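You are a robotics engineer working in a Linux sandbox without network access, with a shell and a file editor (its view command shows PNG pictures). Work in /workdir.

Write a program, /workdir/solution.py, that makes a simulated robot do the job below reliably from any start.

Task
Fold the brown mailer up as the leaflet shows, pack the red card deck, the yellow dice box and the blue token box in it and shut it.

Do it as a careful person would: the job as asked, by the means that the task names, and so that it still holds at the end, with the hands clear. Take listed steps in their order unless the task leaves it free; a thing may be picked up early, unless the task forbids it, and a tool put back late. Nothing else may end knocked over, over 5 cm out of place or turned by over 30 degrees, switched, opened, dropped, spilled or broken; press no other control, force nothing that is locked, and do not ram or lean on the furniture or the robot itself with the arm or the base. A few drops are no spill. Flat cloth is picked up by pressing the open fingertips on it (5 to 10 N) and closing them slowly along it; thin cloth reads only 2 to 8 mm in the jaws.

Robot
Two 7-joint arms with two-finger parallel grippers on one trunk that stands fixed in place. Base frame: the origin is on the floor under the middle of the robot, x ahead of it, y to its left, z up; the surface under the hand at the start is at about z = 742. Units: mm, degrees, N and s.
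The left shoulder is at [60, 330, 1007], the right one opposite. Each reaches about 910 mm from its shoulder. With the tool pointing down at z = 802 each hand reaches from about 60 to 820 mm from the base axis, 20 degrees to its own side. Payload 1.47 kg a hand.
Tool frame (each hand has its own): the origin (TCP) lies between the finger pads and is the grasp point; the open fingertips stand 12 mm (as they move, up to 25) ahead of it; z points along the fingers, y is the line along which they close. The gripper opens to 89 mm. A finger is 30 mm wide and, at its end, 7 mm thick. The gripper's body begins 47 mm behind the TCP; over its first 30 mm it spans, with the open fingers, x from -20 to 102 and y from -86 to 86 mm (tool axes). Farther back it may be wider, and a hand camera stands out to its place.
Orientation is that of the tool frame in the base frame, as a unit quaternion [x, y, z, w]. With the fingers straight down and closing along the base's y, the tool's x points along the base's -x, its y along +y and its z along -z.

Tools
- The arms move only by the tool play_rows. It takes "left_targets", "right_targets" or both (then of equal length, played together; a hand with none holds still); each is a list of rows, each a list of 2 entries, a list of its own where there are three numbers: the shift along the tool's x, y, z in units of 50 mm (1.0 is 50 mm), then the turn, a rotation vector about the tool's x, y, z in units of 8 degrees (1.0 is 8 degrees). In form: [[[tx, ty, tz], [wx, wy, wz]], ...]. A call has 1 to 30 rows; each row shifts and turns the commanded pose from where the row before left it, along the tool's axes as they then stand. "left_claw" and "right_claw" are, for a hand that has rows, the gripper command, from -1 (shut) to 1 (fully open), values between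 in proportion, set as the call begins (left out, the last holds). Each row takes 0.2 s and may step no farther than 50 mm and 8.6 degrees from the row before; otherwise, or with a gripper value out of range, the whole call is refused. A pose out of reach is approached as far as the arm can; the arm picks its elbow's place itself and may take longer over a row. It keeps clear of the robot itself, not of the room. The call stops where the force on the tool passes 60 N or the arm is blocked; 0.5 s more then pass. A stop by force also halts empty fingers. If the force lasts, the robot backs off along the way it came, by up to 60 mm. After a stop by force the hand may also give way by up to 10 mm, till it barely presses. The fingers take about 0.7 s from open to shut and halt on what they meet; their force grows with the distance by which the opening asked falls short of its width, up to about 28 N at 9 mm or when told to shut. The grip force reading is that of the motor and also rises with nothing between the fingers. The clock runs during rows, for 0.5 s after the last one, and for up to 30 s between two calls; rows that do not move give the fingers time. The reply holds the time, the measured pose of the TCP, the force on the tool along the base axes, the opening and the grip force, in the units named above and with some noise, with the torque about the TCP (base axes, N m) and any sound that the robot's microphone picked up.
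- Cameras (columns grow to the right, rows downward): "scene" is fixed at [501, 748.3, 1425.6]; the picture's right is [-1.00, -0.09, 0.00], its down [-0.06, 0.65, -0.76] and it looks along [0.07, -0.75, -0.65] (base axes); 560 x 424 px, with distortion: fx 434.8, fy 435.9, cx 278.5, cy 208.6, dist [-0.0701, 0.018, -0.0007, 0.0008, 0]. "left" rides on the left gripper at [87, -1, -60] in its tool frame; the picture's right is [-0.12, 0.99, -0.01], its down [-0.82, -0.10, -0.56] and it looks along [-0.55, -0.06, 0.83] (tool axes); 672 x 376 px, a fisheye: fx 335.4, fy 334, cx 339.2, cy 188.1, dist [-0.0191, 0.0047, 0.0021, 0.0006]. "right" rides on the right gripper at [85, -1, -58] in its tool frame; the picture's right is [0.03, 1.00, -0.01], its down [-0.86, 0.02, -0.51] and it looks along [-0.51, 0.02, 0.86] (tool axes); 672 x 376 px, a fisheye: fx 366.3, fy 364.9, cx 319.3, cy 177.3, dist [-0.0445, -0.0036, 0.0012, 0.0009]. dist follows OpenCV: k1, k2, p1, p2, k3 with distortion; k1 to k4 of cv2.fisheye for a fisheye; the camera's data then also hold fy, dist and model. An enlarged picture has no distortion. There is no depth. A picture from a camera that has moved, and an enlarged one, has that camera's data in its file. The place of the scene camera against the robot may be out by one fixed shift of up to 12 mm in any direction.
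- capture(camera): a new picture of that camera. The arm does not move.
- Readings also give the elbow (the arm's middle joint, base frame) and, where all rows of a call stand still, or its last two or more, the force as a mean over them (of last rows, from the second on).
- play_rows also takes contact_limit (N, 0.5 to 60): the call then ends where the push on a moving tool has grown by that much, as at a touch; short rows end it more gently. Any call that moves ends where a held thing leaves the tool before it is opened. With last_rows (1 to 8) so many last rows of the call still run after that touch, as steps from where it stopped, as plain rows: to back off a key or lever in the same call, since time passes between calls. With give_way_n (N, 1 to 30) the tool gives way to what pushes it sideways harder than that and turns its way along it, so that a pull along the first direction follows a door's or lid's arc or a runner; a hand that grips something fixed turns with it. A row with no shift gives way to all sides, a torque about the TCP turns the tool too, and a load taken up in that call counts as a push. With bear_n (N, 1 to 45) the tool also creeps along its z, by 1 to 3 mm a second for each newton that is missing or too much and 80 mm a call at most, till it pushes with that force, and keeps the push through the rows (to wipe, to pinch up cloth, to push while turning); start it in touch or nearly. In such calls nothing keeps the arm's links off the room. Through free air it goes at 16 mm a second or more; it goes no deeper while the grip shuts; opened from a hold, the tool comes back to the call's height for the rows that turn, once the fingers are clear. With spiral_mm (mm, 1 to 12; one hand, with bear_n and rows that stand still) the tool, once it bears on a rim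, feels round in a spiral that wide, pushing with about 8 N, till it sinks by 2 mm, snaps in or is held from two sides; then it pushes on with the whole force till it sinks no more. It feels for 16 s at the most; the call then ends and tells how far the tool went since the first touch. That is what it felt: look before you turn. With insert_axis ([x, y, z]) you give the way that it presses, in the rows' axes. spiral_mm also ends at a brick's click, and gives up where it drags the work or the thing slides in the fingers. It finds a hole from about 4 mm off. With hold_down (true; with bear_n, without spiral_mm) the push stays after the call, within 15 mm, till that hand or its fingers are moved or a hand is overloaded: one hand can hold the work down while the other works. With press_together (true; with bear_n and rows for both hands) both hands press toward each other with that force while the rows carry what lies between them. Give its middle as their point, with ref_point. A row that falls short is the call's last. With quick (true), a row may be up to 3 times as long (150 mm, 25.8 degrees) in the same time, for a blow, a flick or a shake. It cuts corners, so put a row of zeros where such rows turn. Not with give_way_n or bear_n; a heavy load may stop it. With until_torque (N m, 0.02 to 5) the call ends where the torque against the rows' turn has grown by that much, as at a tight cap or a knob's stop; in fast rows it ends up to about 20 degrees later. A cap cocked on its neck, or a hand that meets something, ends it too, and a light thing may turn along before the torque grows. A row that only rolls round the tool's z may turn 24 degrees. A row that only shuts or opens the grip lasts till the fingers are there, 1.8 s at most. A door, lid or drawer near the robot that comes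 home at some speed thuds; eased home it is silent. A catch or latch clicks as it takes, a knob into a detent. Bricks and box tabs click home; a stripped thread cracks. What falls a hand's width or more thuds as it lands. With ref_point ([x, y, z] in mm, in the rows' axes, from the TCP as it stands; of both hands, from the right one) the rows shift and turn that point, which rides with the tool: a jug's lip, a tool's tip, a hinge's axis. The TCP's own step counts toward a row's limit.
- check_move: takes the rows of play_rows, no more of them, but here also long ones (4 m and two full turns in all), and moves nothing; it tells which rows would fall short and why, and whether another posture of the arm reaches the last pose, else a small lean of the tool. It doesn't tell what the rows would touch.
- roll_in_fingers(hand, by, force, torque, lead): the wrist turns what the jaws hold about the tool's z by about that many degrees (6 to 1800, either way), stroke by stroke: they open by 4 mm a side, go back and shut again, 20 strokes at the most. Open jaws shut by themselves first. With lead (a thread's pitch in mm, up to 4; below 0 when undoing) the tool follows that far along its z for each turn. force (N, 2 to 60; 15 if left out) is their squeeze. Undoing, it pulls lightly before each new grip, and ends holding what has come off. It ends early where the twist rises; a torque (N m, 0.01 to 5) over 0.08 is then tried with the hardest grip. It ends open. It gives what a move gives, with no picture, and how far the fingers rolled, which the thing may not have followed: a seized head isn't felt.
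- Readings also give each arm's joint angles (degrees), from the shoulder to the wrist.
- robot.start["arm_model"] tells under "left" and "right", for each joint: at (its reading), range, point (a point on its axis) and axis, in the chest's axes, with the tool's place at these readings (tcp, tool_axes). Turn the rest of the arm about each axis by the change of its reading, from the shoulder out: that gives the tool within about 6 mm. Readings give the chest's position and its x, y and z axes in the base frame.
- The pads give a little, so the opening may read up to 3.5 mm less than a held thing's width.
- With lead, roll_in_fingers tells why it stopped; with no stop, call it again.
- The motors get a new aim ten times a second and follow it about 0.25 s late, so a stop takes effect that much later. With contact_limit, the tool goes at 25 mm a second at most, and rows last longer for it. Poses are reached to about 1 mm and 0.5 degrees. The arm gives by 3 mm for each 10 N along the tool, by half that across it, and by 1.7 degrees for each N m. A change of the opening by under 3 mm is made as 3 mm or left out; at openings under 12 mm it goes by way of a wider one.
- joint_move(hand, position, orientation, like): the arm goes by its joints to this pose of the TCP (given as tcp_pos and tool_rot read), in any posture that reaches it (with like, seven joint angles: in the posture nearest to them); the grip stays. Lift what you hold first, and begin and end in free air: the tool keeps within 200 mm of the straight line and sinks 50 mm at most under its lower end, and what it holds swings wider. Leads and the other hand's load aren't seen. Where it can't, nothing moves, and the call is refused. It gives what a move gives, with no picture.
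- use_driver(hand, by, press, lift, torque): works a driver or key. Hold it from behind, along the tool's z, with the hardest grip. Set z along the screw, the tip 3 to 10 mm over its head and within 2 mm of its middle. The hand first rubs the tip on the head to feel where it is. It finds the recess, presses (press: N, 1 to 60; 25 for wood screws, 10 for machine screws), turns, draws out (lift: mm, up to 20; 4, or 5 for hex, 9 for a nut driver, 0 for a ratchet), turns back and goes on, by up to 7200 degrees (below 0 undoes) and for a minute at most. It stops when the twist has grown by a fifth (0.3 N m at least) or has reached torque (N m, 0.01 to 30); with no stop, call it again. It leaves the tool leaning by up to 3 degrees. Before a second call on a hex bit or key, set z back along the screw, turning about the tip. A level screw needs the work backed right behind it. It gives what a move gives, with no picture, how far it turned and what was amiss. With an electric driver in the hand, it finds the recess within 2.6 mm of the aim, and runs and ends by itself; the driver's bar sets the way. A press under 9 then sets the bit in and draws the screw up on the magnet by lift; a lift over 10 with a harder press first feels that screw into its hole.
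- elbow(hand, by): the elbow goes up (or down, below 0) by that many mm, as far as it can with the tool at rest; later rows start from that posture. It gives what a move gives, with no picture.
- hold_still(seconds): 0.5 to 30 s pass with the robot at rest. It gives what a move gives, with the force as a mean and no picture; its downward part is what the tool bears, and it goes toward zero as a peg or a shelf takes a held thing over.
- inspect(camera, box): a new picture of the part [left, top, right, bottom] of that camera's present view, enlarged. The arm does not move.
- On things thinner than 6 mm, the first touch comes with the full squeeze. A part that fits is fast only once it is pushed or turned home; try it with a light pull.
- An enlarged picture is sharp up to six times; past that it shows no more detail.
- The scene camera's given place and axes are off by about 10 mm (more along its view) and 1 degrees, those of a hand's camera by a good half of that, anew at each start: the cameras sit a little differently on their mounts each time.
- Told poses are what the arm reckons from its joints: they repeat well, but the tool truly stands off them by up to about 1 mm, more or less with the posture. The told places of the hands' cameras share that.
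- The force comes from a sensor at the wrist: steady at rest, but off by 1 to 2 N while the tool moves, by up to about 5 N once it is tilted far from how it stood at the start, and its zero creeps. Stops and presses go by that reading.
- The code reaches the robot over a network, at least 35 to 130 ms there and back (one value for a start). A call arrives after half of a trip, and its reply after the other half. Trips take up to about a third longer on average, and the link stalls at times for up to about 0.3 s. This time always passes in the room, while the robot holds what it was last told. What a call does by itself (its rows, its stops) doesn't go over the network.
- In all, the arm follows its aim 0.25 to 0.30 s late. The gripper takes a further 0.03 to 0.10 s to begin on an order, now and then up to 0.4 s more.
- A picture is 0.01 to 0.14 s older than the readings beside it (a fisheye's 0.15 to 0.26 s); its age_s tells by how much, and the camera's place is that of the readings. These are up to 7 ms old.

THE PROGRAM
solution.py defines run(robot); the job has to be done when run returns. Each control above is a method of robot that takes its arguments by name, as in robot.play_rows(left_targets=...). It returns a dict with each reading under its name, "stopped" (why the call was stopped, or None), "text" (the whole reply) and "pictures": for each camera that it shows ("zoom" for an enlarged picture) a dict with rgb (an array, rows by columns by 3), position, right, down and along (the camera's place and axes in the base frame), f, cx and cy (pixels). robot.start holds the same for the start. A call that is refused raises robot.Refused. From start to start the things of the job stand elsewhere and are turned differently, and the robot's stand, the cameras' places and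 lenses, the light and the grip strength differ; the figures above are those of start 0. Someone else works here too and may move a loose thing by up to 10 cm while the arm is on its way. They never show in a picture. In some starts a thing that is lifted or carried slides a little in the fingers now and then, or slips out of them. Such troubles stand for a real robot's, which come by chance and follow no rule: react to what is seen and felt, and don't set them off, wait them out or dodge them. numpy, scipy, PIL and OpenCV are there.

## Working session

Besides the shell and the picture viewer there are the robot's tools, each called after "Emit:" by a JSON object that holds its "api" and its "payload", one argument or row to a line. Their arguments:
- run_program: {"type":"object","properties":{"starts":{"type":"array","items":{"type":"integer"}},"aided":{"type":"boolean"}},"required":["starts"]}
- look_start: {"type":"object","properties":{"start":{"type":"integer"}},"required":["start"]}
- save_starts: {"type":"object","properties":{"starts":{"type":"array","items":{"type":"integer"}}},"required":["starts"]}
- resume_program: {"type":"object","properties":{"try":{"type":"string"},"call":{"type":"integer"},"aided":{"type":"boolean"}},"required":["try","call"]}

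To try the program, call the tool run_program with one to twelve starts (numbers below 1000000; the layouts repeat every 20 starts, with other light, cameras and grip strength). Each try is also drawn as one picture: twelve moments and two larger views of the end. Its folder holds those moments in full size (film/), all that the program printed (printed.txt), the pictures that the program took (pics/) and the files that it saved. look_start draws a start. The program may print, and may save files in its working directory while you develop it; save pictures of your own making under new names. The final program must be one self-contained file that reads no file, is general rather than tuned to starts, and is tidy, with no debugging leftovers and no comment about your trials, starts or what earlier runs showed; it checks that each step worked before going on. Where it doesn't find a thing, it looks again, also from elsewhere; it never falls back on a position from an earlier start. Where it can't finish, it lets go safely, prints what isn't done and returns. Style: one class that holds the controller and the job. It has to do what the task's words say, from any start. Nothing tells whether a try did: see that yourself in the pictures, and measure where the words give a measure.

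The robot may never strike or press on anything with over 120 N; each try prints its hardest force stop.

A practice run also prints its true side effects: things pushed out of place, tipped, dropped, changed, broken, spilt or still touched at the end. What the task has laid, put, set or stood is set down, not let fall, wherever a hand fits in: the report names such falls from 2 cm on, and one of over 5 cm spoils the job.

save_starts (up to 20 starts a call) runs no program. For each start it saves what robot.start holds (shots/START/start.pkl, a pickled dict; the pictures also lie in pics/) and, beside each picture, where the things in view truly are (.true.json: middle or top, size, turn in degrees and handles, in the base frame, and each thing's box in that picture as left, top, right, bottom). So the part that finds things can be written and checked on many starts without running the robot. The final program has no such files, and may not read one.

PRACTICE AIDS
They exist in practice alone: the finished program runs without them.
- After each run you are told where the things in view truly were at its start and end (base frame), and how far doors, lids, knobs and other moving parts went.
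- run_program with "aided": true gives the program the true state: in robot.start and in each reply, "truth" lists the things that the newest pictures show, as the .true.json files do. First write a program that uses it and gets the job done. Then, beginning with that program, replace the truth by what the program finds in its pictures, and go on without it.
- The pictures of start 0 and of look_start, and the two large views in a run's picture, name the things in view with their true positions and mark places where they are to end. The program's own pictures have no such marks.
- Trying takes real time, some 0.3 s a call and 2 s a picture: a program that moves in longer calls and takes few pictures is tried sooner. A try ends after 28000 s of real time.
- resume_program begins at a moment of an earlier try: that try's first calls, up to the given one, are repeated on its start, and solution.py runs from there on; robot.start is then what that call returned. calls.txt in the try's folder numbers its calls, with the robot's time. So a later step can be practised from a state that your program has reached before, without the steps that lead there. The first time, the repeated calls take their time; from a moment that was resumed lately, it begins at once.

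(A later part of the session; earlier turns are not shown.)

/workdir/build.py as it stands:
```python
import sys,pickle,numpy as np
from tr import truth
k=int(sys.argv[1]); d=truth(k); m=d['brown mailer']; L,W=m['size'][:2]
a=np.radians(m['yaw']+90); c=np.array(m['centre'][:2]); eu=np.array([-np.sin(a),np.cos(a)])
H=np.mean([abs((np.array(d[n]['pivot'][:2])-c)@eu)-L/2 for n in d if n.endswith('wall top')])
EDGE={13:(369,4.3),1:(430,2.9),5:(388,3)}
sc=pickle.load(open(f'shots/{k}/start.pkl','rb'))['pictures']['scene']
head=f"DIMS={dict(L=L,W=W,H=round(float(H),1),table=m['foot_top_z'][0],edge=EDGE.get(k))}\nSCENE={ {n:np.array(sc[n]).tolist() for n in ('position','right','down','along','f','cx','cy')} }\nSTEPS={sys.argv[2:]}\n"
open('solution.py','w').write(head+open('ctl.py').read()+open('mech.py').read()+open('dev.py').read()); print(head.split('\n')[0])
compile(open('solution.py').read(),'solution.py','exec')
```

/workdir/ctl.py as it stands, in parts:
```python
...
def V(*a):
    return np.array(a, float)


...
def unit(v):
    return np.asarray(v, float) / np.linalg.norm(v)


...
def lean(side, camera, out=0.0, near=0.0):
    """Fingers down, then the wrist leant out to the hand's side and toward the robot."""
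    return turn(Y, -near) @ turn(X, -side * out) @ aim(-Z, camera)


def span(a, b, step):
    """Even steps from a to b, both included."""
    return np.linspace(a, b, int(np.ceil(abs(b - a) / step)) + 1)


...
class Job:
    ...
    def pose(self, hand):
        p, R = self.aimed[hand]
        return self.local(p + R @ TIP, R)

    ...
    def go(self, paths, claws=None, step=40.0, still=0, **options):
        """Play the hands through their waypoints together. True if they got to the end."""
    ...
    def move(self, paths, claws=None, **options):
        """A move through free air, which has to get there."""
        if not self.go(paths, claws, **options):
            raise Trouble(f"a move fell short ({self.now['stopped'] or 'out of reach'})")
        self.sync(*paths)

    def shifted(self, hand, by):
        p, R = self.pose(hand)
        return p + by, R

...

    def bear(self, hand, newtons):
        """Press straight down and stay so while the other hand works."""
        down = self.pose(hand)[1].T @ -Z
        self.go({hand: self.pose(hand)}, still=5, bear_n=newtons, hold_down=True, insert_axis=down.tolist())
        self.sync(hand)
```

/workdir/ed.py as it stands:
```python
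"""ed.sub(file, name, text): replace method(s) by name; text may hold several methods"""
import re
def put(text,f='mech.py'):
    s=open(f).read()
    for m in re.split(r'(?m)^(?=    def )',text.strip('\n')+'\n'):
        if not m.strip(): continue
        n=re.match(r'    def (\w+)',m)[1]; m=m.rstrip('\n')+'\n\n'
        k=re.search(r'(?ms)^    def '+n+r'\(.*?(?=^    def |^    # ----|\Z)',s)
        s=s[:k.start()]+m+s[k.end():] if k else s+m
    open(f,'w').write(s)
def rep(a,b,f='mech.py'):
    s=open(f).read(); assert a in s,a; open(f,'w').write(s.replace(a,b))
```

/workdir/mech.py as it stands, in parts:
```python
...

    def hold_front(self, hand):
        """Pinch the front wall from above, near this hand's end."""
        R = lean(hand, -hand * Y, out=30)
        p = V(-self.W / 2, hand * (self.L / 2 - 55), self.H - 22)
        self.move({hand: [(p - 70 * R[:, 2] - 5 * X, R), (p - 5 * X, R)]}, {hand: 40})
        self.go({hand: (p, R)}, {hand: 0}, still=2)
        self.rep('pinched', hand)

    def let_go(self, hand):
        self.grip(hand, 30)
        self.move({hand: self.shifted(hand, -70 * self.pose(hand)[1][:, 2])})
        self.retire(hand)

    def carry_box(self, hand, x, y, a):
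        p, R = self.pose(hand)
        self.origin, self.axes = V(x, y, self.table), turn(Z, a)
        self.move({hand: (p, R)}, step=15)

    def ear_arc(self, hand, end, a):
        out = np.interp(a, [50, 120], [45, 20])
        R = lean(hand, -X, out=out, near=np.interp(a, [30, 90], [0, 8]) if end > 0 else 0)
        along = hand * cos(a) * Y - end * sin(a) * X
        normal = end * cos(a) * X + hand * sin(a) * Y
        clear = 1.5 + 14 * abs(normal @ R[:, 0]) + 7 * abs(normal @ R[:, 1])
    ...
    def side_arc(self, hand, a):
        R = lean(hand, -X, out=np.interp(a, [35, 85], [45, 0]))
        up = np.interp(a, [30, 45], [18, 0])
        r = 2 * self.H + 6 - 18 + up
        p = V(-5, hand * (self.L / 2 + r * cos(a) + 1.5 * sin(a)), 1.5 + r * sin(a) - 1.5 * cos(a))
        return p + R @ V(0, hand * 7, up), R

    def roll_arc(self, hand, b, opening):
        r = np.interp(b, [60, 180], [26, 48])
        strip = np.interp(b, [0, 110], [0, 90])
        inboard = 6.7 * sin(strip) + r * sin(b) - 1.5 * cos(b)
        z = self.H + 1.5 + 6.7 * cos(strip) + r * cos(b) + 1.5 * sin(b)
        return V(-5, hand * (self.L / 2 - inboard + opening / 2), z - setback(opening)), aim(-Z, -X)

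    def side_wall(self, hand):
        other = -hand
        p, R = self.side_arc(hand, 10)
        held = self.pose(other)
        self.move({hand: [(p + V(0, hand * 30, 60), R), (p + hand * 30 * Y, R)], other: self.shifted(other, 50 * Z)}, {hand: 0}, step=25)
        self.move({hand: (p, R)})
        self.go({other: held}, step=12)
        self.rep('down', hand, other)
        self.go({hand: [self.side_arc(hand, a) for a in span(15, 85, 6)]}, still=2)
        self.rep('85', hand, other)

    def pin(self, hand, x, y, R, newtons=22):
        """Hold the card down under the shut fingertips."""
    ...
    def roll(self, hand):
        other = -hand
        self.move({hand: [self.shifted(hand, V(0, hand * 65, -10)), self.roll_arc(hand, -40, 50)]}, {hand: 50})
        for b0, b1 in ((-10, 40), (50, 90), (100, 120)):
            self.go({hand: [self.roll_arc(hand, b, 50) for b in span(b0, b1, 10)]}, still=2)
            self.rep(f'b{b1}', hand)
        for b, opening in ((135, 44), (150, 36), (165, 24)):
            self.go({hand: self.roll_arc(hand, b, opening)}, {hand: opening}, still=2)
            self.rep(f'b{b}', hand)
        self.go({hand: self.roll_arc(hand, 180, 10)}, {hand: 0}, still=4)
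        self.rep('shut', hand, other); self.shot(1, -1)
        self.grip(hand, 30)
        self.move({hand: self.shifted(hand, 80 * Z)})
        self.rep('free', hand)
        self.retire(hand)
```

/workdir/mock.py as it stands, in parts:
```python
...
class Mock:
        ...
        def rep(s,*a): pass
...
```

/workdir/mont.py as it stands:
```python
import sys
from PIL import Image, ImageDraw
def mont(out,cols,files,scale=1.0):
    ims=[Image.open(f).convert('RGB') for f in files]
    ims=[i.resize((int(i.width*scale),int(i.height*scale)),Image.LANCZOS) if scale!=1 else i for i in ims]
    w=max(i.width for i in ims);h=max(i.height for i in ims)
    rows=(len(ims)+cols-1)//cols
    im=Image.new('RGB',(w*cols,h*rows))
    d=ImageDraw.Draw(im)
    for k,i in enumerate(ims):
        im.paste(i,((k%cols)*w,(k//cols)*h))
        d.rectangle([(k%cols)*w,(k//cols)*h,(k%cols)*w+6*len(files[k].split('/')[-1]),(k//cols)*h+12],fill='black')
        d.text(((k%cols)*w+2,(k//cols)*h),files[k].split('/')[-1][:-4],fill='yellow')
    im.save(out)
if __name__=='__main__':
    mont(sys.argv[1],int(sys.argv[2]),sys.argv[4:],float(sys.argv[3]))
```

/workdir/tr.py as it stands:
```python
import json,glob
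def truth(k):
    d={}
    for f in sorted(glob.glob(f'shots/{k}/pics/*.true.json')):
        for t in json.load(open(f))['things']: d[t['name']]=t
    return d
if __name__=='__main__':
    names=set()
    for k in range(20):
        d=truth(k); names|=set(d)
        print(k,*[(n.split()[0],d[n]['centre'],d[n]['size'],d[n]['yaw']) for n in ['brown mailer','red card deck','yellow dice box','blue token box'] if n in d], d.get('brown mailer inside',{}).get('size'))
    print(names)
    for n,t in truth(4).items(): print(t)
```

View /workdir/v/a.png

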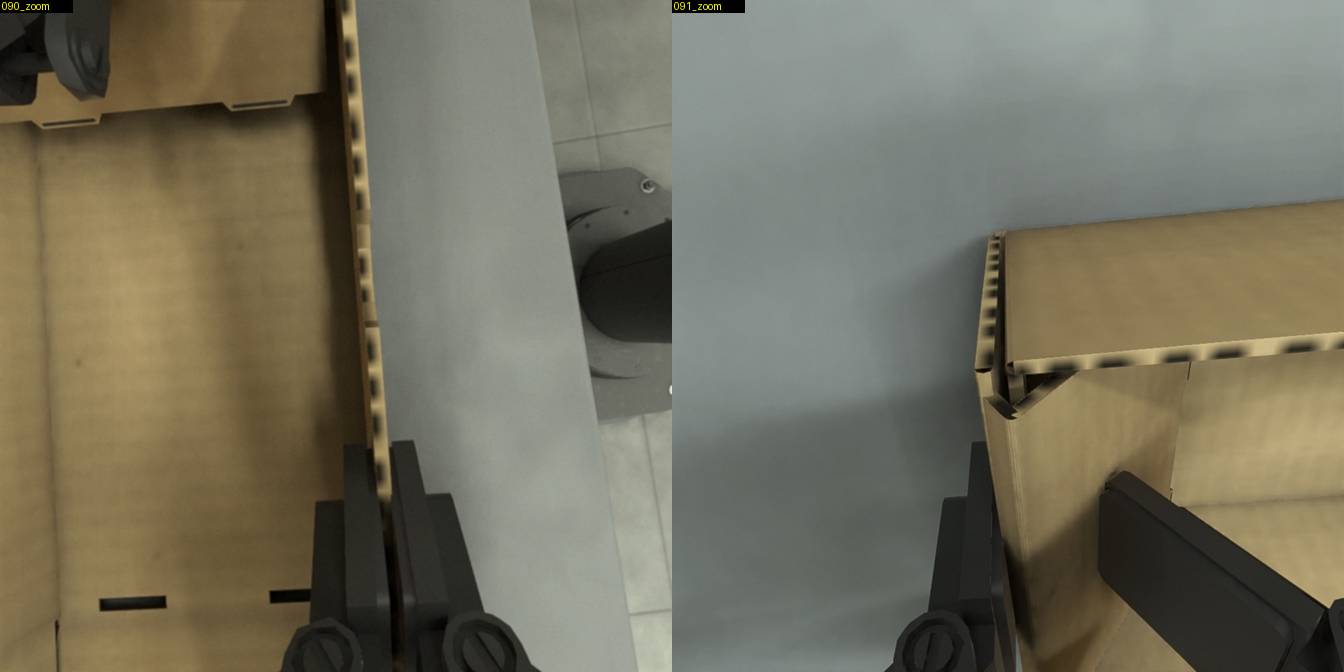

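```bash
cd /workdir
python3 - <<'E'
from ed import *
put('''
    def hold_front(self, hand):
        """Pinch the front wall from above, near this hand's end."""
        R = lean(hand, -hand * Y, out=30)
        p = V(-self.W / 2, hand * (self.L / 2 - 55), self.H - 22)
        self.move({hand: [(p - 70 * R[:, 2] - 15 * X, R), (p - 15 * X, R)]}, {hand: 55})
        self.go({hand: (p, R)}, {hand: 0}, step=5, still=2)
        self.rep('pinched', hand)

    def let_go(self, hand):
        self.go({hand: self.shifted(hand, -12 * X)}, {hand: 50}, step=4)
        self.move({hand: self.shifted(hand, -70 * self.pose(hand)[1][:, 2])})

    def press_ears(self, hand):
        """Bear on both ears at this hand's end and draw them together, which stands both long walls upright."""
        R = lean(hand, -hand * Y, out=70)
        p = V(0, hand * (self.L / 2 - 24), self.H + 10)
        self.move({hand: [(p + V(-20, hand * 70, 60), R), (p + V(0, hand * 40, 25), R), (p + 18 * Z, R), (p + 8 * Z, R)]}, {hand: 80})
        for opening in (80, 65, 50, 35, 28):
            self.go({hand: self.pose(hand)}, {hand: opening})
            self.bear(hand, 8)
            self.rep(f'ears {opening}', hand)
''')
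rep("""        self.move({hand: [self.shifted(hand, V(0, hand * 65, -10)), self.roll_arc(hand, -40, 50)]}, {hand: 50})
""","""        self.go({hand: [self.side_arc(hand, a) for a in span(45, 85, 8)]})
        self.move({hand: [self.shifted(hand, V(0, hand * 65, -10)), self.roll_arc(hand, -40, 50)]}, {hand: 50})
""")
rep("""        self.rep('85', hand, other)
""","""        self.rep('85', hand, other)
        self.go({hand: [self.side_arc(hand, a) for a in span(85, 38, 8)]})
""")
E
python3 build.py 13 "let_go(1)" "retire(1)" look "hold_front(-1)" "carry_box(-1,500,-30,0)" look "ear(1,1,155)" "ear(1,-1,155)" "retire(1)" "side_wall(1)" "let_go(-1)" look "press_ears(-1)" "s.shot(-1)" "roll(1)"; cat mock.py | head -70
```

```text
DIMS={'L': 216.0, 'W': 115.0, 'H': 66.9, 'table': 734.0, 'edge': (369, 4.3)}
"""Kinematic mock: python3 mock.py  -> margins per step over a grid of work places"""
import numpy as np,pickle,sys
from scipy.spatial.transform import Rotation as Rot
from scipy.spatial import cKDTree
from kin import Arm
np.set_printoptions(precision=0,suppress=True,linewidth=200)
ST=pickle.load(open('/workdir/shots/13/start.pkl','rb'))
ARM={h:Arm(ST['arm_model'][h]) for h in('left','right')}
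def seg(a,b,r0,r1=None,d=12):
    a=np.array(a,float);b=np.array(b,float);n=int(np.linalg.norm(b-a)/d)+2; t=np.linspace(0,1,n)[:,None]
    return np.hstack([a+(b-a)*t,r0+((r0 if r1 is None else r1)-r0)*t])
def gripper(g):
    sb=55-np.sqrt(55**2-(g/2-9)**2); t=25-sb; S=[]
    for s in(1,-1):
        for x in(-11,0,11):
            S+=[seg((x,s*(g/2+3.5),t-3.5),(x,s*(g/2+6),t-38),3.5,5,5)]
        for x in(-7,7):
            S+=[seg((x,s*(g/2+10),t-42),(x,s*(g/2+34),t-61),8),seg((x,s*(g/2+34),t-61),(x,s*42,-85),10,12),seg((x,s*(g/2+10),t-45),(x,s*20,-75),8)]
    S+=[seg((0,-25,-67),(0,25,-67),20),seg((0,-15,-110),(0,15,-110),36),seg((0,0,-135),(0,0,-265),42),seg((87,0,-62),(87,0,-62),17),seg((87,0,-62),(35,0,-110),9)]
    return np.vstack(S)
def spheres(h,q,g):
    p,R,P,A=ARM[h].fk(q); G=gripper(g); G=np.hstack([G[:,:3]@R.T+p,G[:,3:]])
    k=P[4]+A[4]*240*np.sign((P[3]-P[4])@A[4])
    return G,np.vstack([seg(P[3],k,55,45,30),seg(k,P[4],42,45,30),seg(P[4],P[4]+(P[6]-P[4])-R[:,2]*((P[6]-P[4])@R[:,2]),50,45,30)]),P
def gap(A,B): return (np.linalg.norm(A[:,None,:3]-B[None,:,:3],axis=2)-A[:,None,3]-B[None,:,3]).min()
def swivel(h,P):
    u=P[4]-P[1];u/=np.linalg.norm(u); up=np.array([0,0,1.])-u*u[2];up/=np.linalg.norm(up); e=P[3]-P[1]
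    return np.degrees(np.arctan2(e@np.cross(up,u)*(1 if h=='left' else -1),e@up))
class Refused(Exception): pass
class Mock:
    Refused=Refused
    def __init__(s,table=740):
        s.q={h:ARM[h].q0.copy() for h in ARM}; s.g={h:89. for h in ARM}; s.t=0; s.n=0; s.log=[]; s.table=table; s.start=s.reply()
        s.cmd={h:ARM[h].fk(s.q[h])[:2] for h in ARM}
    def reply(s):
        r=dict(stopped=None,text='',time=s.t)
        for h in ARM:
            p,R=ARM[h].fk(s.q[h])[:2] if not hasattr(s,'cmd') else s.cmd[h]
            r.update({h+'_tcp_pos':p,h+'_tool_rot':Rot.from_matrix(R).as_quat(),h+'_contact_force':[0,0,0],h+'_opening':s.g[h],h+'_joint angles':s.q[h],h+'_grip_force':0,h+'_elbow':ARM[h].fk(s.q[h])[2][3],'chest position':[0,0,1007]})
        return r
    def check(s,err):
        S={h:spheres(h,s.q[h],s.g[h]) for h in ARM}; d=dict(arms=gap(np.vstack(S['left'][:2]),np.vstack(S['right'][:2])))
        for h in err:
            q=s.q[h]; a=np.vstack(S[h][:2]); c=h[0].upper(); m=np.minimum(q-ARM[h].lim[:,0],ARM[h].lim[:,1]-q)
            bar=(np.hypot(np.maximum(a[:,0]-162,0),np.maximum(np.abs(a[:,2]-725)-15,0))-a[:,3]).min()
            P=S[h][2]; own=gap(np.vstack([S[h][0],S[h][1][-5:]]),np.vstack([seg(P[0]-[0,0,260],P[0],60,60,40),seg(P[0],P[2],55,50,40)]))
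            d.update({c+'err':-err[h]*300,c+'lim':m.min()+m.argmin()*1e-3,c+'J2':abs(q[1]),c+'J4':q[3],c+'J6':min(abs(q[5]),180-q[5]),c+'body':min(bar,own),c+'tab':(a[a[:,3]>9.5,2]-a[a[:,3]>9.5,3]).min()-s.table})
            d[c+'q']=q.copy(); d[c+'sw']=swivel(h,P); d[c+'S']=a
        s.log.append(d)
    def play_rows(s,**k):
        s.n+=1; hs=[h for h in ARM if h+'_targets' in k]
        for h in hs:
            if h+'_claw' in k: s.g[h]=(k[h+'_claw']+1)*44.5
        for i in range(len(k[hs[0]+'_targets'])):
            err={}
            for h in hs:
                t,w=map(np.array,k[h+'_targets'][i]); p,R=s.cmd[h]
                assert np.linalg.norm(t)<=1.0001 and np.linalg.norm(w)*8<=(24 if np.abs(w[:2]).max()<1e-6 else 8.6),(t,w)
                s.cmd[h]=(p+R@t*50,R@Rot.from_rotvec(w*8,degrees=True).as_matrix()); s.q[h],err[h]=ARM[h].ik(s.q[h],*s.cmd[h])
            s.t+=.2; s.check(err)
        s.t+=.6; return s.reply()
    def joint_move(s,hand,position,orientation,like):
        R=Rot.from_quat(orientation).as_matrix(); s.cmd[hand]=(np.array(position,float),R)
        s.q[hand],e=ARM[hand].ik(np.array(like,float),*s.cmd[hand],n=60); s.t+=4; s.check({hand:e}); return s.reply()
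    def elbow(s,hand,by):
        a=ARM[hand]; z0=a.fk(s.q[hand])[2][3][2]
        for i in range(200):
            p,R,P,A=a.fk(s.q[hand]); d=z0+by-P[3][2]
            if abs(d)<3: break
            n=np.linalg.svd(np.vstack([np.cross(A,p-P).T/300,A.T]))[2][-1]; dz=a.fk(s.q[hand]+n)[2][3][2]-P[3][2]
```

Emit:
{"api": "resume_program", "payload": {
  "try": "022_start13",
  "call": 56,
  "aided": true
}}

```text
start 13: the program ran to its end; ended at 246 s after 53 calls; force stops 0; side effects: order right back ear is still touched; order right front ear is still touched; picture: runs/026_start13/film.png
truly, at the start (base frame, mm): brown mailer middle [457.0, 5.0, 735.0], turned -78.0 degrees; red card deck middle [532.0, -316.0, 742.0], turned 134.0 degrees; brown mailer inside top [461.0, 6.0, 737.0], turned -78.0 degrees; yellow dice box middle [571.0, 452.0, 742.0], turned 62.0 degrees; blue token box middle [725.0, -213.0, 742.0], turned 17.0 degrees; brown mailer left inner wall middle [412.0, 214.0, 735.0], turned to 0.0 degrees (shut 90.0, open 0.0); brown mailer left wall top middle [420.0, 179.0, 735.0], turned to 0.0 degrees (shut 90.0, open 0.0); brown mailer left outer wall middle [427.0, 143.0, 735.0], turned to -0.0 degrees (shut 90.0, open 0.0); brown mailer left back ear middle [517.0, 151.0, 735.0], turned to 0.0 degrees (shut 90.0, open 0.0); brown mailer left front ear middle [342.0, 113.0, 735.0], turned to -0.0 degrees (shut 90.0, open 0.0); brown mailer right front ear middle [397.0, -141.0, 735.0], turned to -0.0 degrees (shut 90.0, open 0.0); brown mailer right inner wall middle [502.0, -205.0, 735.0], turned to 0.0 degrees (shut 90.0, open 0.0); brown mailer right wall top middle [494.0, -170.0, 735.0], turned to 0.0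 degrees (shut 90.0, open 0.0); brown mailer left lid wing middle [608.0, 161.0, 735.0], turned to 0.0 degrees (shut 90.0, open 0.0); brown mailer right outer wall middle [487.0, -134.0, 735.0], turned to -0.0 degrees (shut 90.0, open 0.0); brown mailer back wall middle [546.0, 24.0, 735.0], turned to -0.0 degrees (shut 90.0, open 0.0)
truly, at the end (base frame, mm): brown mailer middle [511.0, -21.0, 737.0], turned -88.0 degrees; red card deck middle [526.0, -340.0, 742.0], turned 150.0 degrees; brown mailer inside top [515.0, -21.0, 739.0], turned -88.0 degrees; yellow dice box middle [571.0, 452.0, 742.0], turned 62.0 degrees; blue token box middle [725.0, -213.0, 742.0], turned 17.0 degrees; brown mailer right back ear middle [551.0, -141.0, 767.0], turned to 52.5 degrees (shut 90.0, open 0.0); brown mailer right front ear middle [460.0, -140.0, 774.0], turned to 62.1 degrees (shut 90.0, open 0.0); brown mailer right outer wall middle [514.0, -163.0, 735.0], turned to 1.2 degrees (shut 90.0, open 0.0); brown mailer right lid wing middle [563.0, -144.0, 857.0], turned to 0.0 degrees (shut 90.0, open 0.0); brown mailer right wall top middle [515.0, -199.0, 735.0], turned to 1.2 degrees (shut 90.0, open 0.0); brown mailer right inner wall middle [516.0, -235.0, 737.0], turned to 1.2 degrees (shut 90.0, open 0.0); brown mailer back wall middle [568.0, -20.0, 771.0], turned to 90.7 degrees (shut 90.0, open 0.0); brown mailer front wall middle [436.0, -24.0, 766.0], turned to 59.7 degrees (shut 90.0, open 0.0); brown mailer lid middle [560.0, -22.0, 860.0], turned to 6.8 degrees (shut 90.0, open 0.0); brown mailer tuck flap middle [548.0, -24.0, 944.0], turned to 1.2 degrees (shut 90.0, open 0.0); brown mailer left wall top middle [507.0, 130.0, 794.0], turned to 35.1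 degrees (shut 90.0, open 0.0)
truly, parts that move: brown mailer left inner wall turns from 90 (shut) to 0 (open) degrees: 0 at the start, -0.1 to 110.7 on the way, 63.2 at the end; brown mailer left wall top turns from 90 (shut) to 0 (open) degrees: 0 at the start, 0 to 70.4 on the way, 35.1 at the end; brown mailer left outer wall turns from 90 (shut) to 0 (open) degrees: -0 at the start, -0 to 90.4 on the way, 50.6 at the end; brown mailer left back ear turns from 90 (shut) to 0 (open) degrees: 0 at the start, -1.2 to 143.4 on the way, 83.8 at the end; brown mailer left front ear turns from 90 (shut) to 0 (open) degrees: -0 at the start, -0 to 154.7 on the way, 86.2 at the end; brown mailer right front ear turns from 90 (shut) to 0 (open) degrees: -0 at the start, -0 to 155.1 on the way, 62.1 at the end; brown mailer right inner wall turns from 90 (shut) to 0 (open) degrees: 0 at the start, 0 to 1.2 on the way, 1.2 at the end; brown mailer right wall top turns from 90 (shut) to 0 (open) degrees: 0 at the start, -0.2 to 2.4 on the way, 1.2 at the end
3] o0 FW=90 LBE=84 LFE=90 RBE=83 RFE=90 M=[ 0. -2.  1.] 0.0 t0
== retire(1) after call 18
== side_wall(1) after call 19
[22 195s] down l:[ -5.6 238.1   7. ] f[-0.2  0.2 -0.3] o0 r:[-58.7 -53.3  46.7] f[ 0.2 -0.2  1.1] o3 BW=70 FW=90 LBE=84 LFE=90 LIW=4 LOW=9 LWT=5 RBE=83 RFE=90 M=[-1. -2.  2.] 0.0 t0
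[23 199s] 85 l:[ -8.4 121.8 123.3] f[-0.1  0.6  0. ] o0 r:[-58.7 -53.5  47.1] f[ 0.1 -0.2  0.9] o3 FW=90 LBE=87 LFE=90 LIW=6 LOW=84 LWT=7 RBE=83 RFE=90 M=[-1. -2.  2.] 0.0 t1
== let_go(-1) after call 24
== look after call 26
== press_ears(-1) after call 26
[29 208s] ears 80 r:[  0.8 -83.5  76.1] f[0.8 1.7 4.5] o80 LBE=84 LFE=90 LIW=1 LOW=41 LWT=1 RBE=83 RFE=89 M=[0. 0. 1.] 1.0 t0
[31 212s] ears 65 r:[  1.7 -84.   74.9] f[1.8 1.5 7.2] o65 FW=78 LFE=90 LIW=1 LOW=41 LWT=1 RBE=83 RFE=94 M=[0. 0. 1.] 1.0 t0
[33 214s] ears 50 r:[  1.3 -83.6  72.2] f[1.3 1.5 7.1] o50 FW=84 LFE=90 LIW=1 LOW=41 LWT=1 RBE=83 RFE=99 M=[0. 0. 1.] 1.0 t0
[35 218s] ears 35 r:[  1.1 -83.9  69.4] f[0.9 1.6 7.2] o34 FW=90 LFE=90 LIW=1 LOW=41 LWT=1 RBE=83 RFE=101 M=[0. 0. 1.] 1.0 t0
[37 221s] ears 28 r:[  1.1 -83.7  68.1] f[0.6 1.4 7.8] o28 BW=76 FW=91 LIW=1 LOW=41 LWT=1 RBE=82 RFE=100 M=[0. 0. 1.] 1.0 t0
== s.shot(-1) after call 37
== roll(1) after call 38
[41 228s] b40 l:[ -4.7 114.5  92.7] f[-0.3  3.1  0.8] o50 LBE=92 LFE=90 LIW=12 LOW=90 LWT=28 RBE=84 RFE=103 ROW=1 M=[ 1. -1.  3.] 1.0 t1
[42 230s] b90 l:[-4.9 93.6 71. ] f[-0.3  0.6  3.5] o52 LBE=96 LFE=90 LIW=12 LOW=90 LWT=59 RBE=84 RFE=104 ROW=1 M=[ 0.9 -3.   1. ] 1.0 t0
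[43 232s] b120 l:[-4.6 90.5 52.6] f[ 0.9 -2.2  5.2] o53 LBE=88 LFE=90 LIW=31 LOW=86 LWT=70 RBE=84 RFE=104 ROW=1 M=[ 0.9 -3.   1. ] 1.0 t0
[44 234s] b135 l:[-4.6 90.7 43.8] f[ 0.9 -3.3  5.5] o48 LBE=89 LFE=90 LIW=65 LOW=88 LWT=62 RBE=83 RFE=103 ROW=1 M=[-0. -2.  1.] 1.0 t0
[45 235s] b150 l:[-4.8 91.9 40.8] f[-1.8 -1.3 16. ] o41 LBE=89 LFE=90 LIW=97 LOW=89 LWT=54 RBE=83 RFE=103 ROW=1 M=[-0. -2.  1.] 1.0 t0
[46 236s] b165 l:[-4.8 92.3 40.5] f[-3.3 -3.4 23.8] o40 LBE=89 LFE=90 LIW=105 LOW=89 LWT=51 RBE=82 RFE=103 ROW=1 M=[-0. -2.  1.] 1.0 t0
[47 239s] shut l:[-4.8 93.3 37. ] f[ -0.5 -10.4  24.5] o41 r:[  0.4 -84.1  66.6] f[0.8 2.4 7.2] o28 LBE=89 LFE=90 LIW=109 LOW=89 LWT=50 RBE=79 RFE=98 ROW=1 M=[-0. -1.  1.] 1.0 t0
[51 241s] free l:[ -5.7 105.7 101.3] f[-0.2  0.2  0.7] o35 LBE=89 LFE=89 LIW=109 LOW=89 LWT=49 RBE=61 RFE=63 ROW=10 RWT=2 M=[-0.6 24.  32. ] 1.0 t14
   # 52 ['stopped in row 1 (left hand): the held thing left the tool; the commanded pose is now the measured one']
```

```bash
cd /workdir && ls runs/026_start13/pics; grep -v '^   #' runs/026_start13/printed.txt | cut -c1-200 | head -24; python3 mont.py v/a.png 3 0.75 runs/026_start13/pics/*zoom.png
```

```text
074_zoom.json
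074_zoom.png
121_zoom.json
121_zoom.png
132_zoom.json
132_zoom.png
133_zoom.json
133_zoom.png
== let_go(1) after call 0
== retire(1) after call 2
== look after call 3
== hold_front(-1) after call 3
[5 145s] pinched r:[-57.3 -53.   46.2] f[-0.1  0.9  2.4] o3 BW=71 FW=90 L=7 RBE=84 RFE=90 M=[ 1. -1.  1.] 0.0 t0
== carry_box(-1,500,-30,0) after call 5
== look after call 6
== ear(1,1,155) after call 6
[8 154s] 30 l:[ 48.6 135.   10.5] f[1.3 0.2 0. ] o0 r:[-59.9 -53.7  45.7] f[-0.6 -0.3  3.5] o3 BW=81 FW=90 LBE=41 RBE=83 RFE=90 M=[-3. -1.  1.] 1.0 t0
[9 156s] 90 l:[ 16.7 103.7  18.2] f[0.  0.6 0.3] o0 BW=80 FW=90 LBE=99 RBE=83 RFE=90 M=[-1. -2.  1.] 0.0 t0
[11 164s] far l:[21.3 70.3 22.2] f[-0.4  0.6  0.1] o0 r:[-59.1 -54.2  45.6] f[ 0.2 -0.6  2.7] o3 BW=73 FW=90 LBE=143 L=7 RBE=83 RFE=90 M=[-1. -3.  1.] 0.0 t0
[12 167s] free l:[ 23.  179.9  74.2] f[-0.4  0.2  0.2] o0 FW=90 LBE=84 RBE=83 RFE=90 M=[ 0. -2.  1.] 0.0 t0
== ear(1,-1,155) after call 12
[14 171s] 30 l:[-53.3 144.   13.2] f[-1.6 -0.   0.4] o0 r:[-57.7 -54.3  45.6] f[ 1.7 -0.1  3.1] o3 BW=73 FW=89 LBE=84 LFE=22 RBE=83 RFE=90 M=[ 2. -4.  1.] -1.0 t0
[15 174s] 90 l:[-21.6 113.   19.4] f[-0.6  0.9  0. ] o0 FW=89 LBE=84 LFE=87 RBE=83 RFE=90 M=[ 0. -3.  1.] -1.0 t0
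[17 182s] far l:[-26.7  79.5  24.6] f[0.4 0.9 0.3] o0 r:[-59.3 -54.   45.5] f[-0.2 -1.6  2.7] o3 BW=73 FW=90 LBE=84 LFE=154 RBE=83 RFE=90 M=[-1. -2.  1.] 0.0 t0
[18 184s] free l:[-28.2 188.7  76.3] f[ 0.5 -0.4  0.3] o0 FW=90 LBE=84 LFE=90 RBE=83 RFE=90 M=[ 0. -2.  1.] 0.0 t0
== retire(1) after call 18
== side_wall(1) after call 19
[22 195s] down l:[ -5.6 238.1   7. ] f[-0.2  0.2 -0.3] o0 r:[-58.7 -53.3  46.7] f[ 0.2 -0.2  1.1] o3 BW=70 FW=90 LBE=84 LFE=90 LIW=4 LOW=9 LWT=5 RBE=83 RFE=90 M=[-1. -2.  2.] 0.0 t0
[23 199s] 85 l:[ -8.4 121.8 123.3] f[-0.1  0.6  0. ] o0 r:[-58.7 -53.5  47.1] f[ 0.1 -0.2  0.9] o3 FW=90 LBE=87 LFE=90 LIW=6 LOW=84 LWT=7 RBE=83 RFE=90 M=[-1. -2.  2.] 0.0 t1
== let_go(-1) after call 24
== look after call 26
== press_ears(-1) after call 26
```

View /workdir/v/a.png

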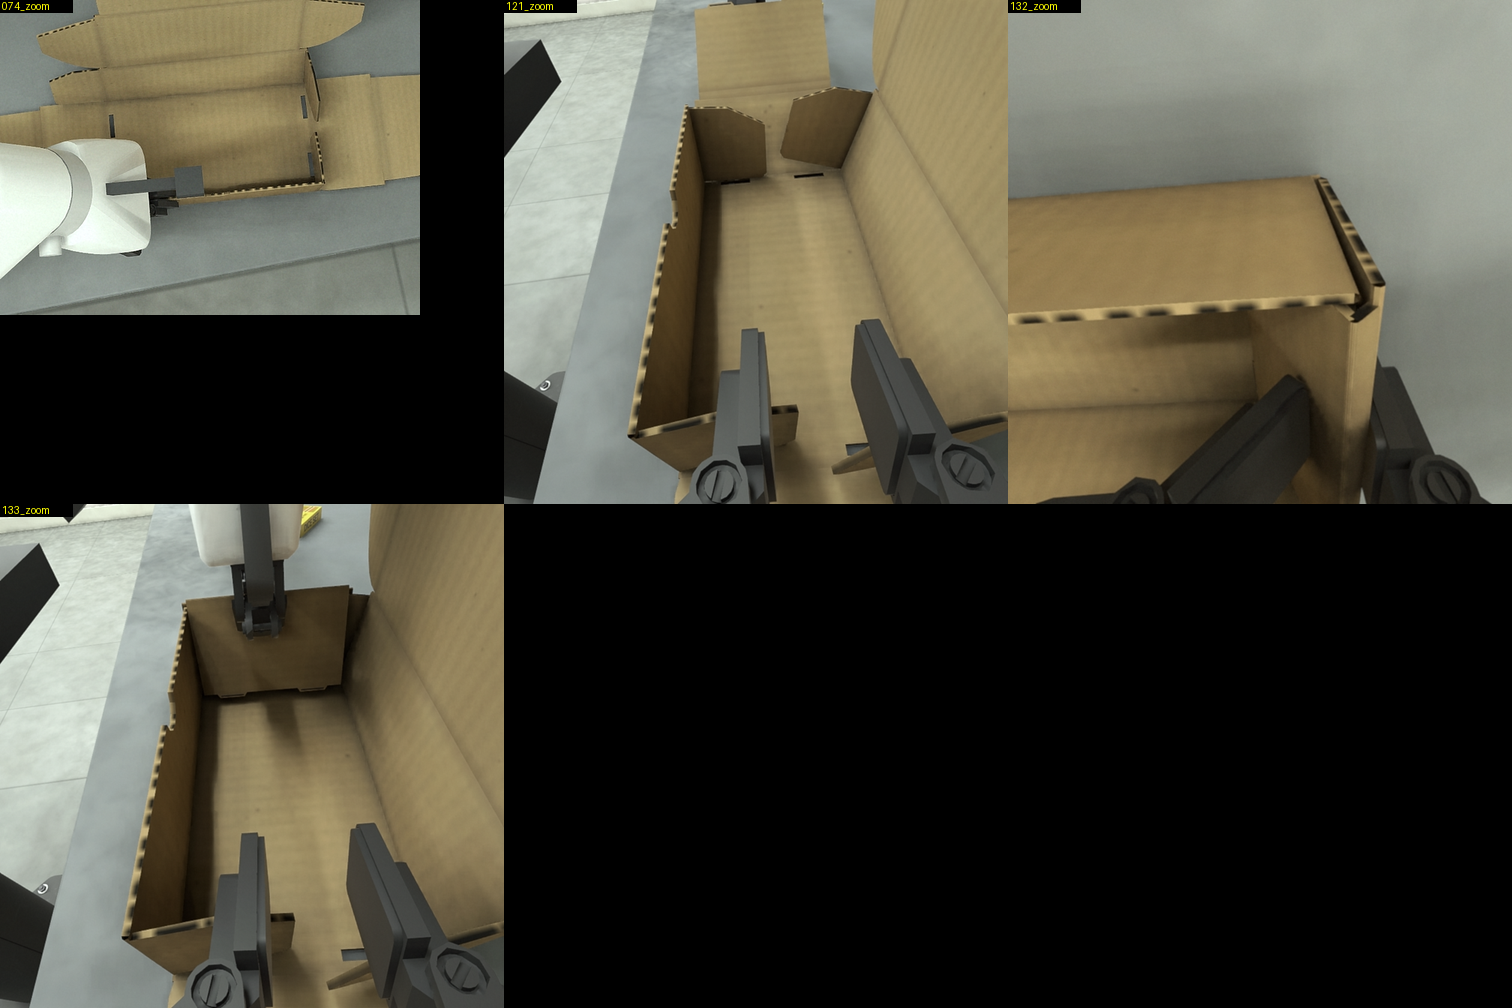

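```bash
cd /workdir
python3 - <<'E'
from ed import *
rep('''    def bear(self, hand, newtons):
        """Press straight down and stay so while the other hand works."""
        down = self.pose(hand)[1].T @ -Z
''','''    def bear(self, hand, newtons, way=-Z):
        """Press and stay so while the other hand works."""
        down = self.pose(hand)[1].T @ unit(way)
''','ctl.py')
E
cat runs/020_start13/calls.txt | sed -n 25,31p | cut -c1-100
python3 build.py 13 look "s.rep('0',-1,1)" "bear(-1,15,V(.6,0,-.8))" "s.rep('15',-1,1)" "bear(-1,25,V(.55,0,-.83))" "s.rep('25',-1,1)" "bear(-1,35,V(.5,0,-.85))" "s.rep('35',-1,1)" "bear(-1,45,V(.5,0,-.85))" "wait(4)" "s.rep('45',-1,1)" "shot(1,-1)" "s.go({-1:s.shifted(-1,V(-70,0,50))})" "s.rep('free',-1,1)"
```

```text
25 51.7 s play_rows
26 54.7 s play_rows
27 58.5 s play_rows
28 64.0 s hold_still
29 66.7 s play_rows
30 67.7 s play_rows
31 69.5 s play_rows
DIMS={'L': 216.0, 'W': 115.0, 'H': 66.9, 'table': 734.0, 'edge': (369, 4.3)}
```

Emit:
{"api": "resume_program", "payload": {
  "try": "020_start13",
  "call": 28,
  "aided": true
}}

```text
start 13: the program ran to its end; ended at 77 s after 8 calls; force stops 0; side effects: order is still touched; picture: runs/027_start13/film.png
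truly, at the start (base frame, mm): brown mailer middle [457.0, 5.0, 735.0], turned -78.0 degrees; red card deck middle [532.0, -316.0, 742.0], turned 134.0 degrees; brown mailer inside top [461.0, 6.0, 737.0], turned -78.0 degrees; yellow dice box middle [571.0, 452.0, 742.0], turned 62.0 degrees; blue token box middle [725.0, -213.0, 742.0], turned 17.0 degrees; brown mailer left inner wall middle [412.0, 214.0, 735.0], turned to 0.0 degrees (shut 90.0, open 0.0); brown mailer left wall top middle [420.0, 179.0, 735.0], turned to 0.0 degrees (shut 90.0, open 0.0); brown mailer left outer wall middle [427.0, 143.0, 735.0], turned to -0.0 degrees (shut 90.0, open 0.0); brown mailer left back ear middle [517.0, 151.0, 735.0], turned to 0.0 degrees (shut 90.0, open 0.0); brown mailer left front ear middle [342.0, 113.0, 735.0], turned to -0.0 degrees (shut 90.0, open 0.0); brown mailer right front ear middle [397.0, -141.0, 735.0], turned to -0.0 degrees (shut 90.0, open 0.0); brown mailer right inner wall middle [502.0, -205.0, 735.0], turned to 0.0 degrees (shut 90.0, open 0.0); brown mailer right wall top middle [494.0, -170.0, 735.0], turned to 0.0 degrees (shut 90.0, open 0.0); brown mailer left lid wing middle [608.0, 161.0, 735.0], turned to 0.0 degrees (shut 90.0, open 0.0); brown mailer right outer wall middle [487.0, -134.0, 735.0], turned to -0.0 degrees (shut 90.0, open 0.0); brown mailer back wall middle [546.0, 24.0, 735.0], turned to -0.0 degrees (shut 90.0, open 0.0)
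truly, at the end (base frame, mm): brown mailer middle [467.0, -7.0, 735.0], turned -75.0 degrees; red card deck middle [532.0, -316.0, 742.0], turned 134.0 degrees; brown mailer inside top [471.0, -6.0, 737.0], turned -75.0 degrees; yellow dice box middle [571.0, 452.0, 742.0], turned 62.0 degrees; blue token box middle [725.0, -213.0, 742.0], turned 17.0 degrees; brown mailer front wall middle [415.0, -21.0, 768.0], turned to 96.0 degrees (shut 90.0, open 0.0); brown mailer back wall middle [553.0, 16.0, 745.0], turned to 17.3 degrees (shut 90.0, open 0.0); brown mailer left back ear middle [518.0, 142.0, 745.0], turned to 0.4 degrees (shut 90.0, open 0.0); brown mailer right front ear middle [430.0, -145.0, 769.0], turned to -44.0 degrees (shut 90.0, open 0.0); brown mailer left outer wall middle [430.0, 130.0, 735.0], turned to 0.1 degrees (shut 90.0, open 0.0); brown mailer left wall top middle [420.0, 165.0, 735.0], turned to -0.0 degrees (shut 90.0, open 0.0); brown mailer left front ear middle [365.0, 93.0, 769.0], turned to -44.0 degrees (shut 90.0, open 0.0); brown mailer lid middle [636.0, 39.0, 771.0], turned to -0.2 degrees (shut 90.0, open 0.0); brown mailer left lid wing middle [603.0, 156.0, 771.0], turned to 0.2 degrees (shut 90.0, open 0.0); brown mailer right outer wall middle [504.0, -144.0, 735.0], turned to 0.0 degrees (shut 90.0, open 0.0); brown mailer left inner wall middle [411.0, 200.0, 735.0], turned to -0.0 degrees (shut 90.0, open 0.0)
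truly, parts that move: brown mailer left inner wall turns from 90 (shut) to 0 (open) degrees: 0 at the start, 0 to 0 on the way, -0 at the end; brown mailer left wall top turns from 90 (shut) to 0 (open) degrees: 0 at the start, 0 to 0 on the way, -0 at the end; brown mailer left outer wall turns from 90 (shut) to 0 (open) degrees: -0 at the start, -0.1 to 2.4 on the way, 0.1 at the end; brown mailer left back ear turns from 90 (shut) to 0 (open) degrees: 0 at the start, 0 to 0.4 on the way, 0.4 at the end; brown mailer left front ear turns from 90 (shut) to 0 (open) degrees: -0 at the start, -78.9 to 0.4 on the way, -44 at the end; brown mailer right front ear turns from 90 (shut) to 0 (open) degrees: -0 at the start, -78.9 to 1.2 on the way, -44 at the end; brown mailer right inner wall turns from 90 (shut) to 0 (open) degrees: 0 at the start, 0 to 0 on the way, -0 at the end; brown mailer right wall top turns from 90 (shut) to 0 (open) degrees: 0 at the start, 0 to 0 on the way, 0 at the end
== look after call 0
== s.rep('0',-1,1) after call 0
[0 64s] 0 r:[-39.6 -29.5  24.2] f[-4.7  0.4  9.6] o0 l:[39.7 52.8 -6.7] f[ 8.1  4.9 23.4] o75 BW=17 FW=138 LFE=-6 RFE=-6 M=[0. 0. 1.] 15.0 t0
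== bear(-1,15,V(.6,0,-.8)) after call 0
== s.rep('15',-1,1) after call 1
[1 66s] 15 r:[-38.5 -29.4  22.8] f[-6.  -0.7 12.3] o0 l:[39.6 52.7 -6.8] f[ 7.7  5.4 23.8] o75 BW=17 FW=141 LFE=-12 RFE=-12 M=[0. 0. 1.] 15.0 t0
== bear(-1,25,V(.55,0,-.83)) after call 1
== s.rep('25',-1,1) after call 2
[2 68s] 25 r:[-36.6 -29.5  20.4] f[-11.4  -4.3  19. ] o0 l:[39.6 52.7 -6.8] f[ 7.6  5.6 24.1] o75 BW=17 FW=147 LFE=-28 RFE=-28 M=[0. 0. 1.] 15.0 t0
== bear(-1,35,V(.5,0,-.85)) after call 2
== s.rep('35',-1,1) after call 3
[3 70s] 35 r:[-33.7 -29.5  15.3] f[-15.6  -5.9  25.6] o0 l:[39.6 52.7 -6.8] f[ 7.8  5.6 23.9] o75 BW=17 FW=160 LFE=-72 RFE=-72 M=[0. 0. 1.] 15.0 t0
== bear(-1,45,V(.5,0,-.85)) after call 3
== wait(4) after call 4
== s.rep('45',-1,1) after call 5
[5 76s] 45 r:[-32.8 -29.4  14.2] f[-23.5 -10.5  37.9] o0 l:[39.8 52.9 -6.7] f[ 8.2  5.5 23.6] o75 BW=17 FW=161 LFE=-79 RFE=-79 M=[0. 0. 1.] 15.0 t0
== shot(1,-1) after call 5
== s.go({-1:s.shifted(-1,V(-70,0,50))}) after call 7
== s.rep('free',-1,1) after call 8
[8 77s] free r:[-93.1 -31.9  46.6] f[-0.3  1.1 -1.3] o0 l:[38.9 52.1 -7.4] f[ 6.1  5.3 23.9] o75 BW=17 FW=96 LFE=-44 RFE=-44 M=[-0.3 -1.   1. ] 15.0 t0
```

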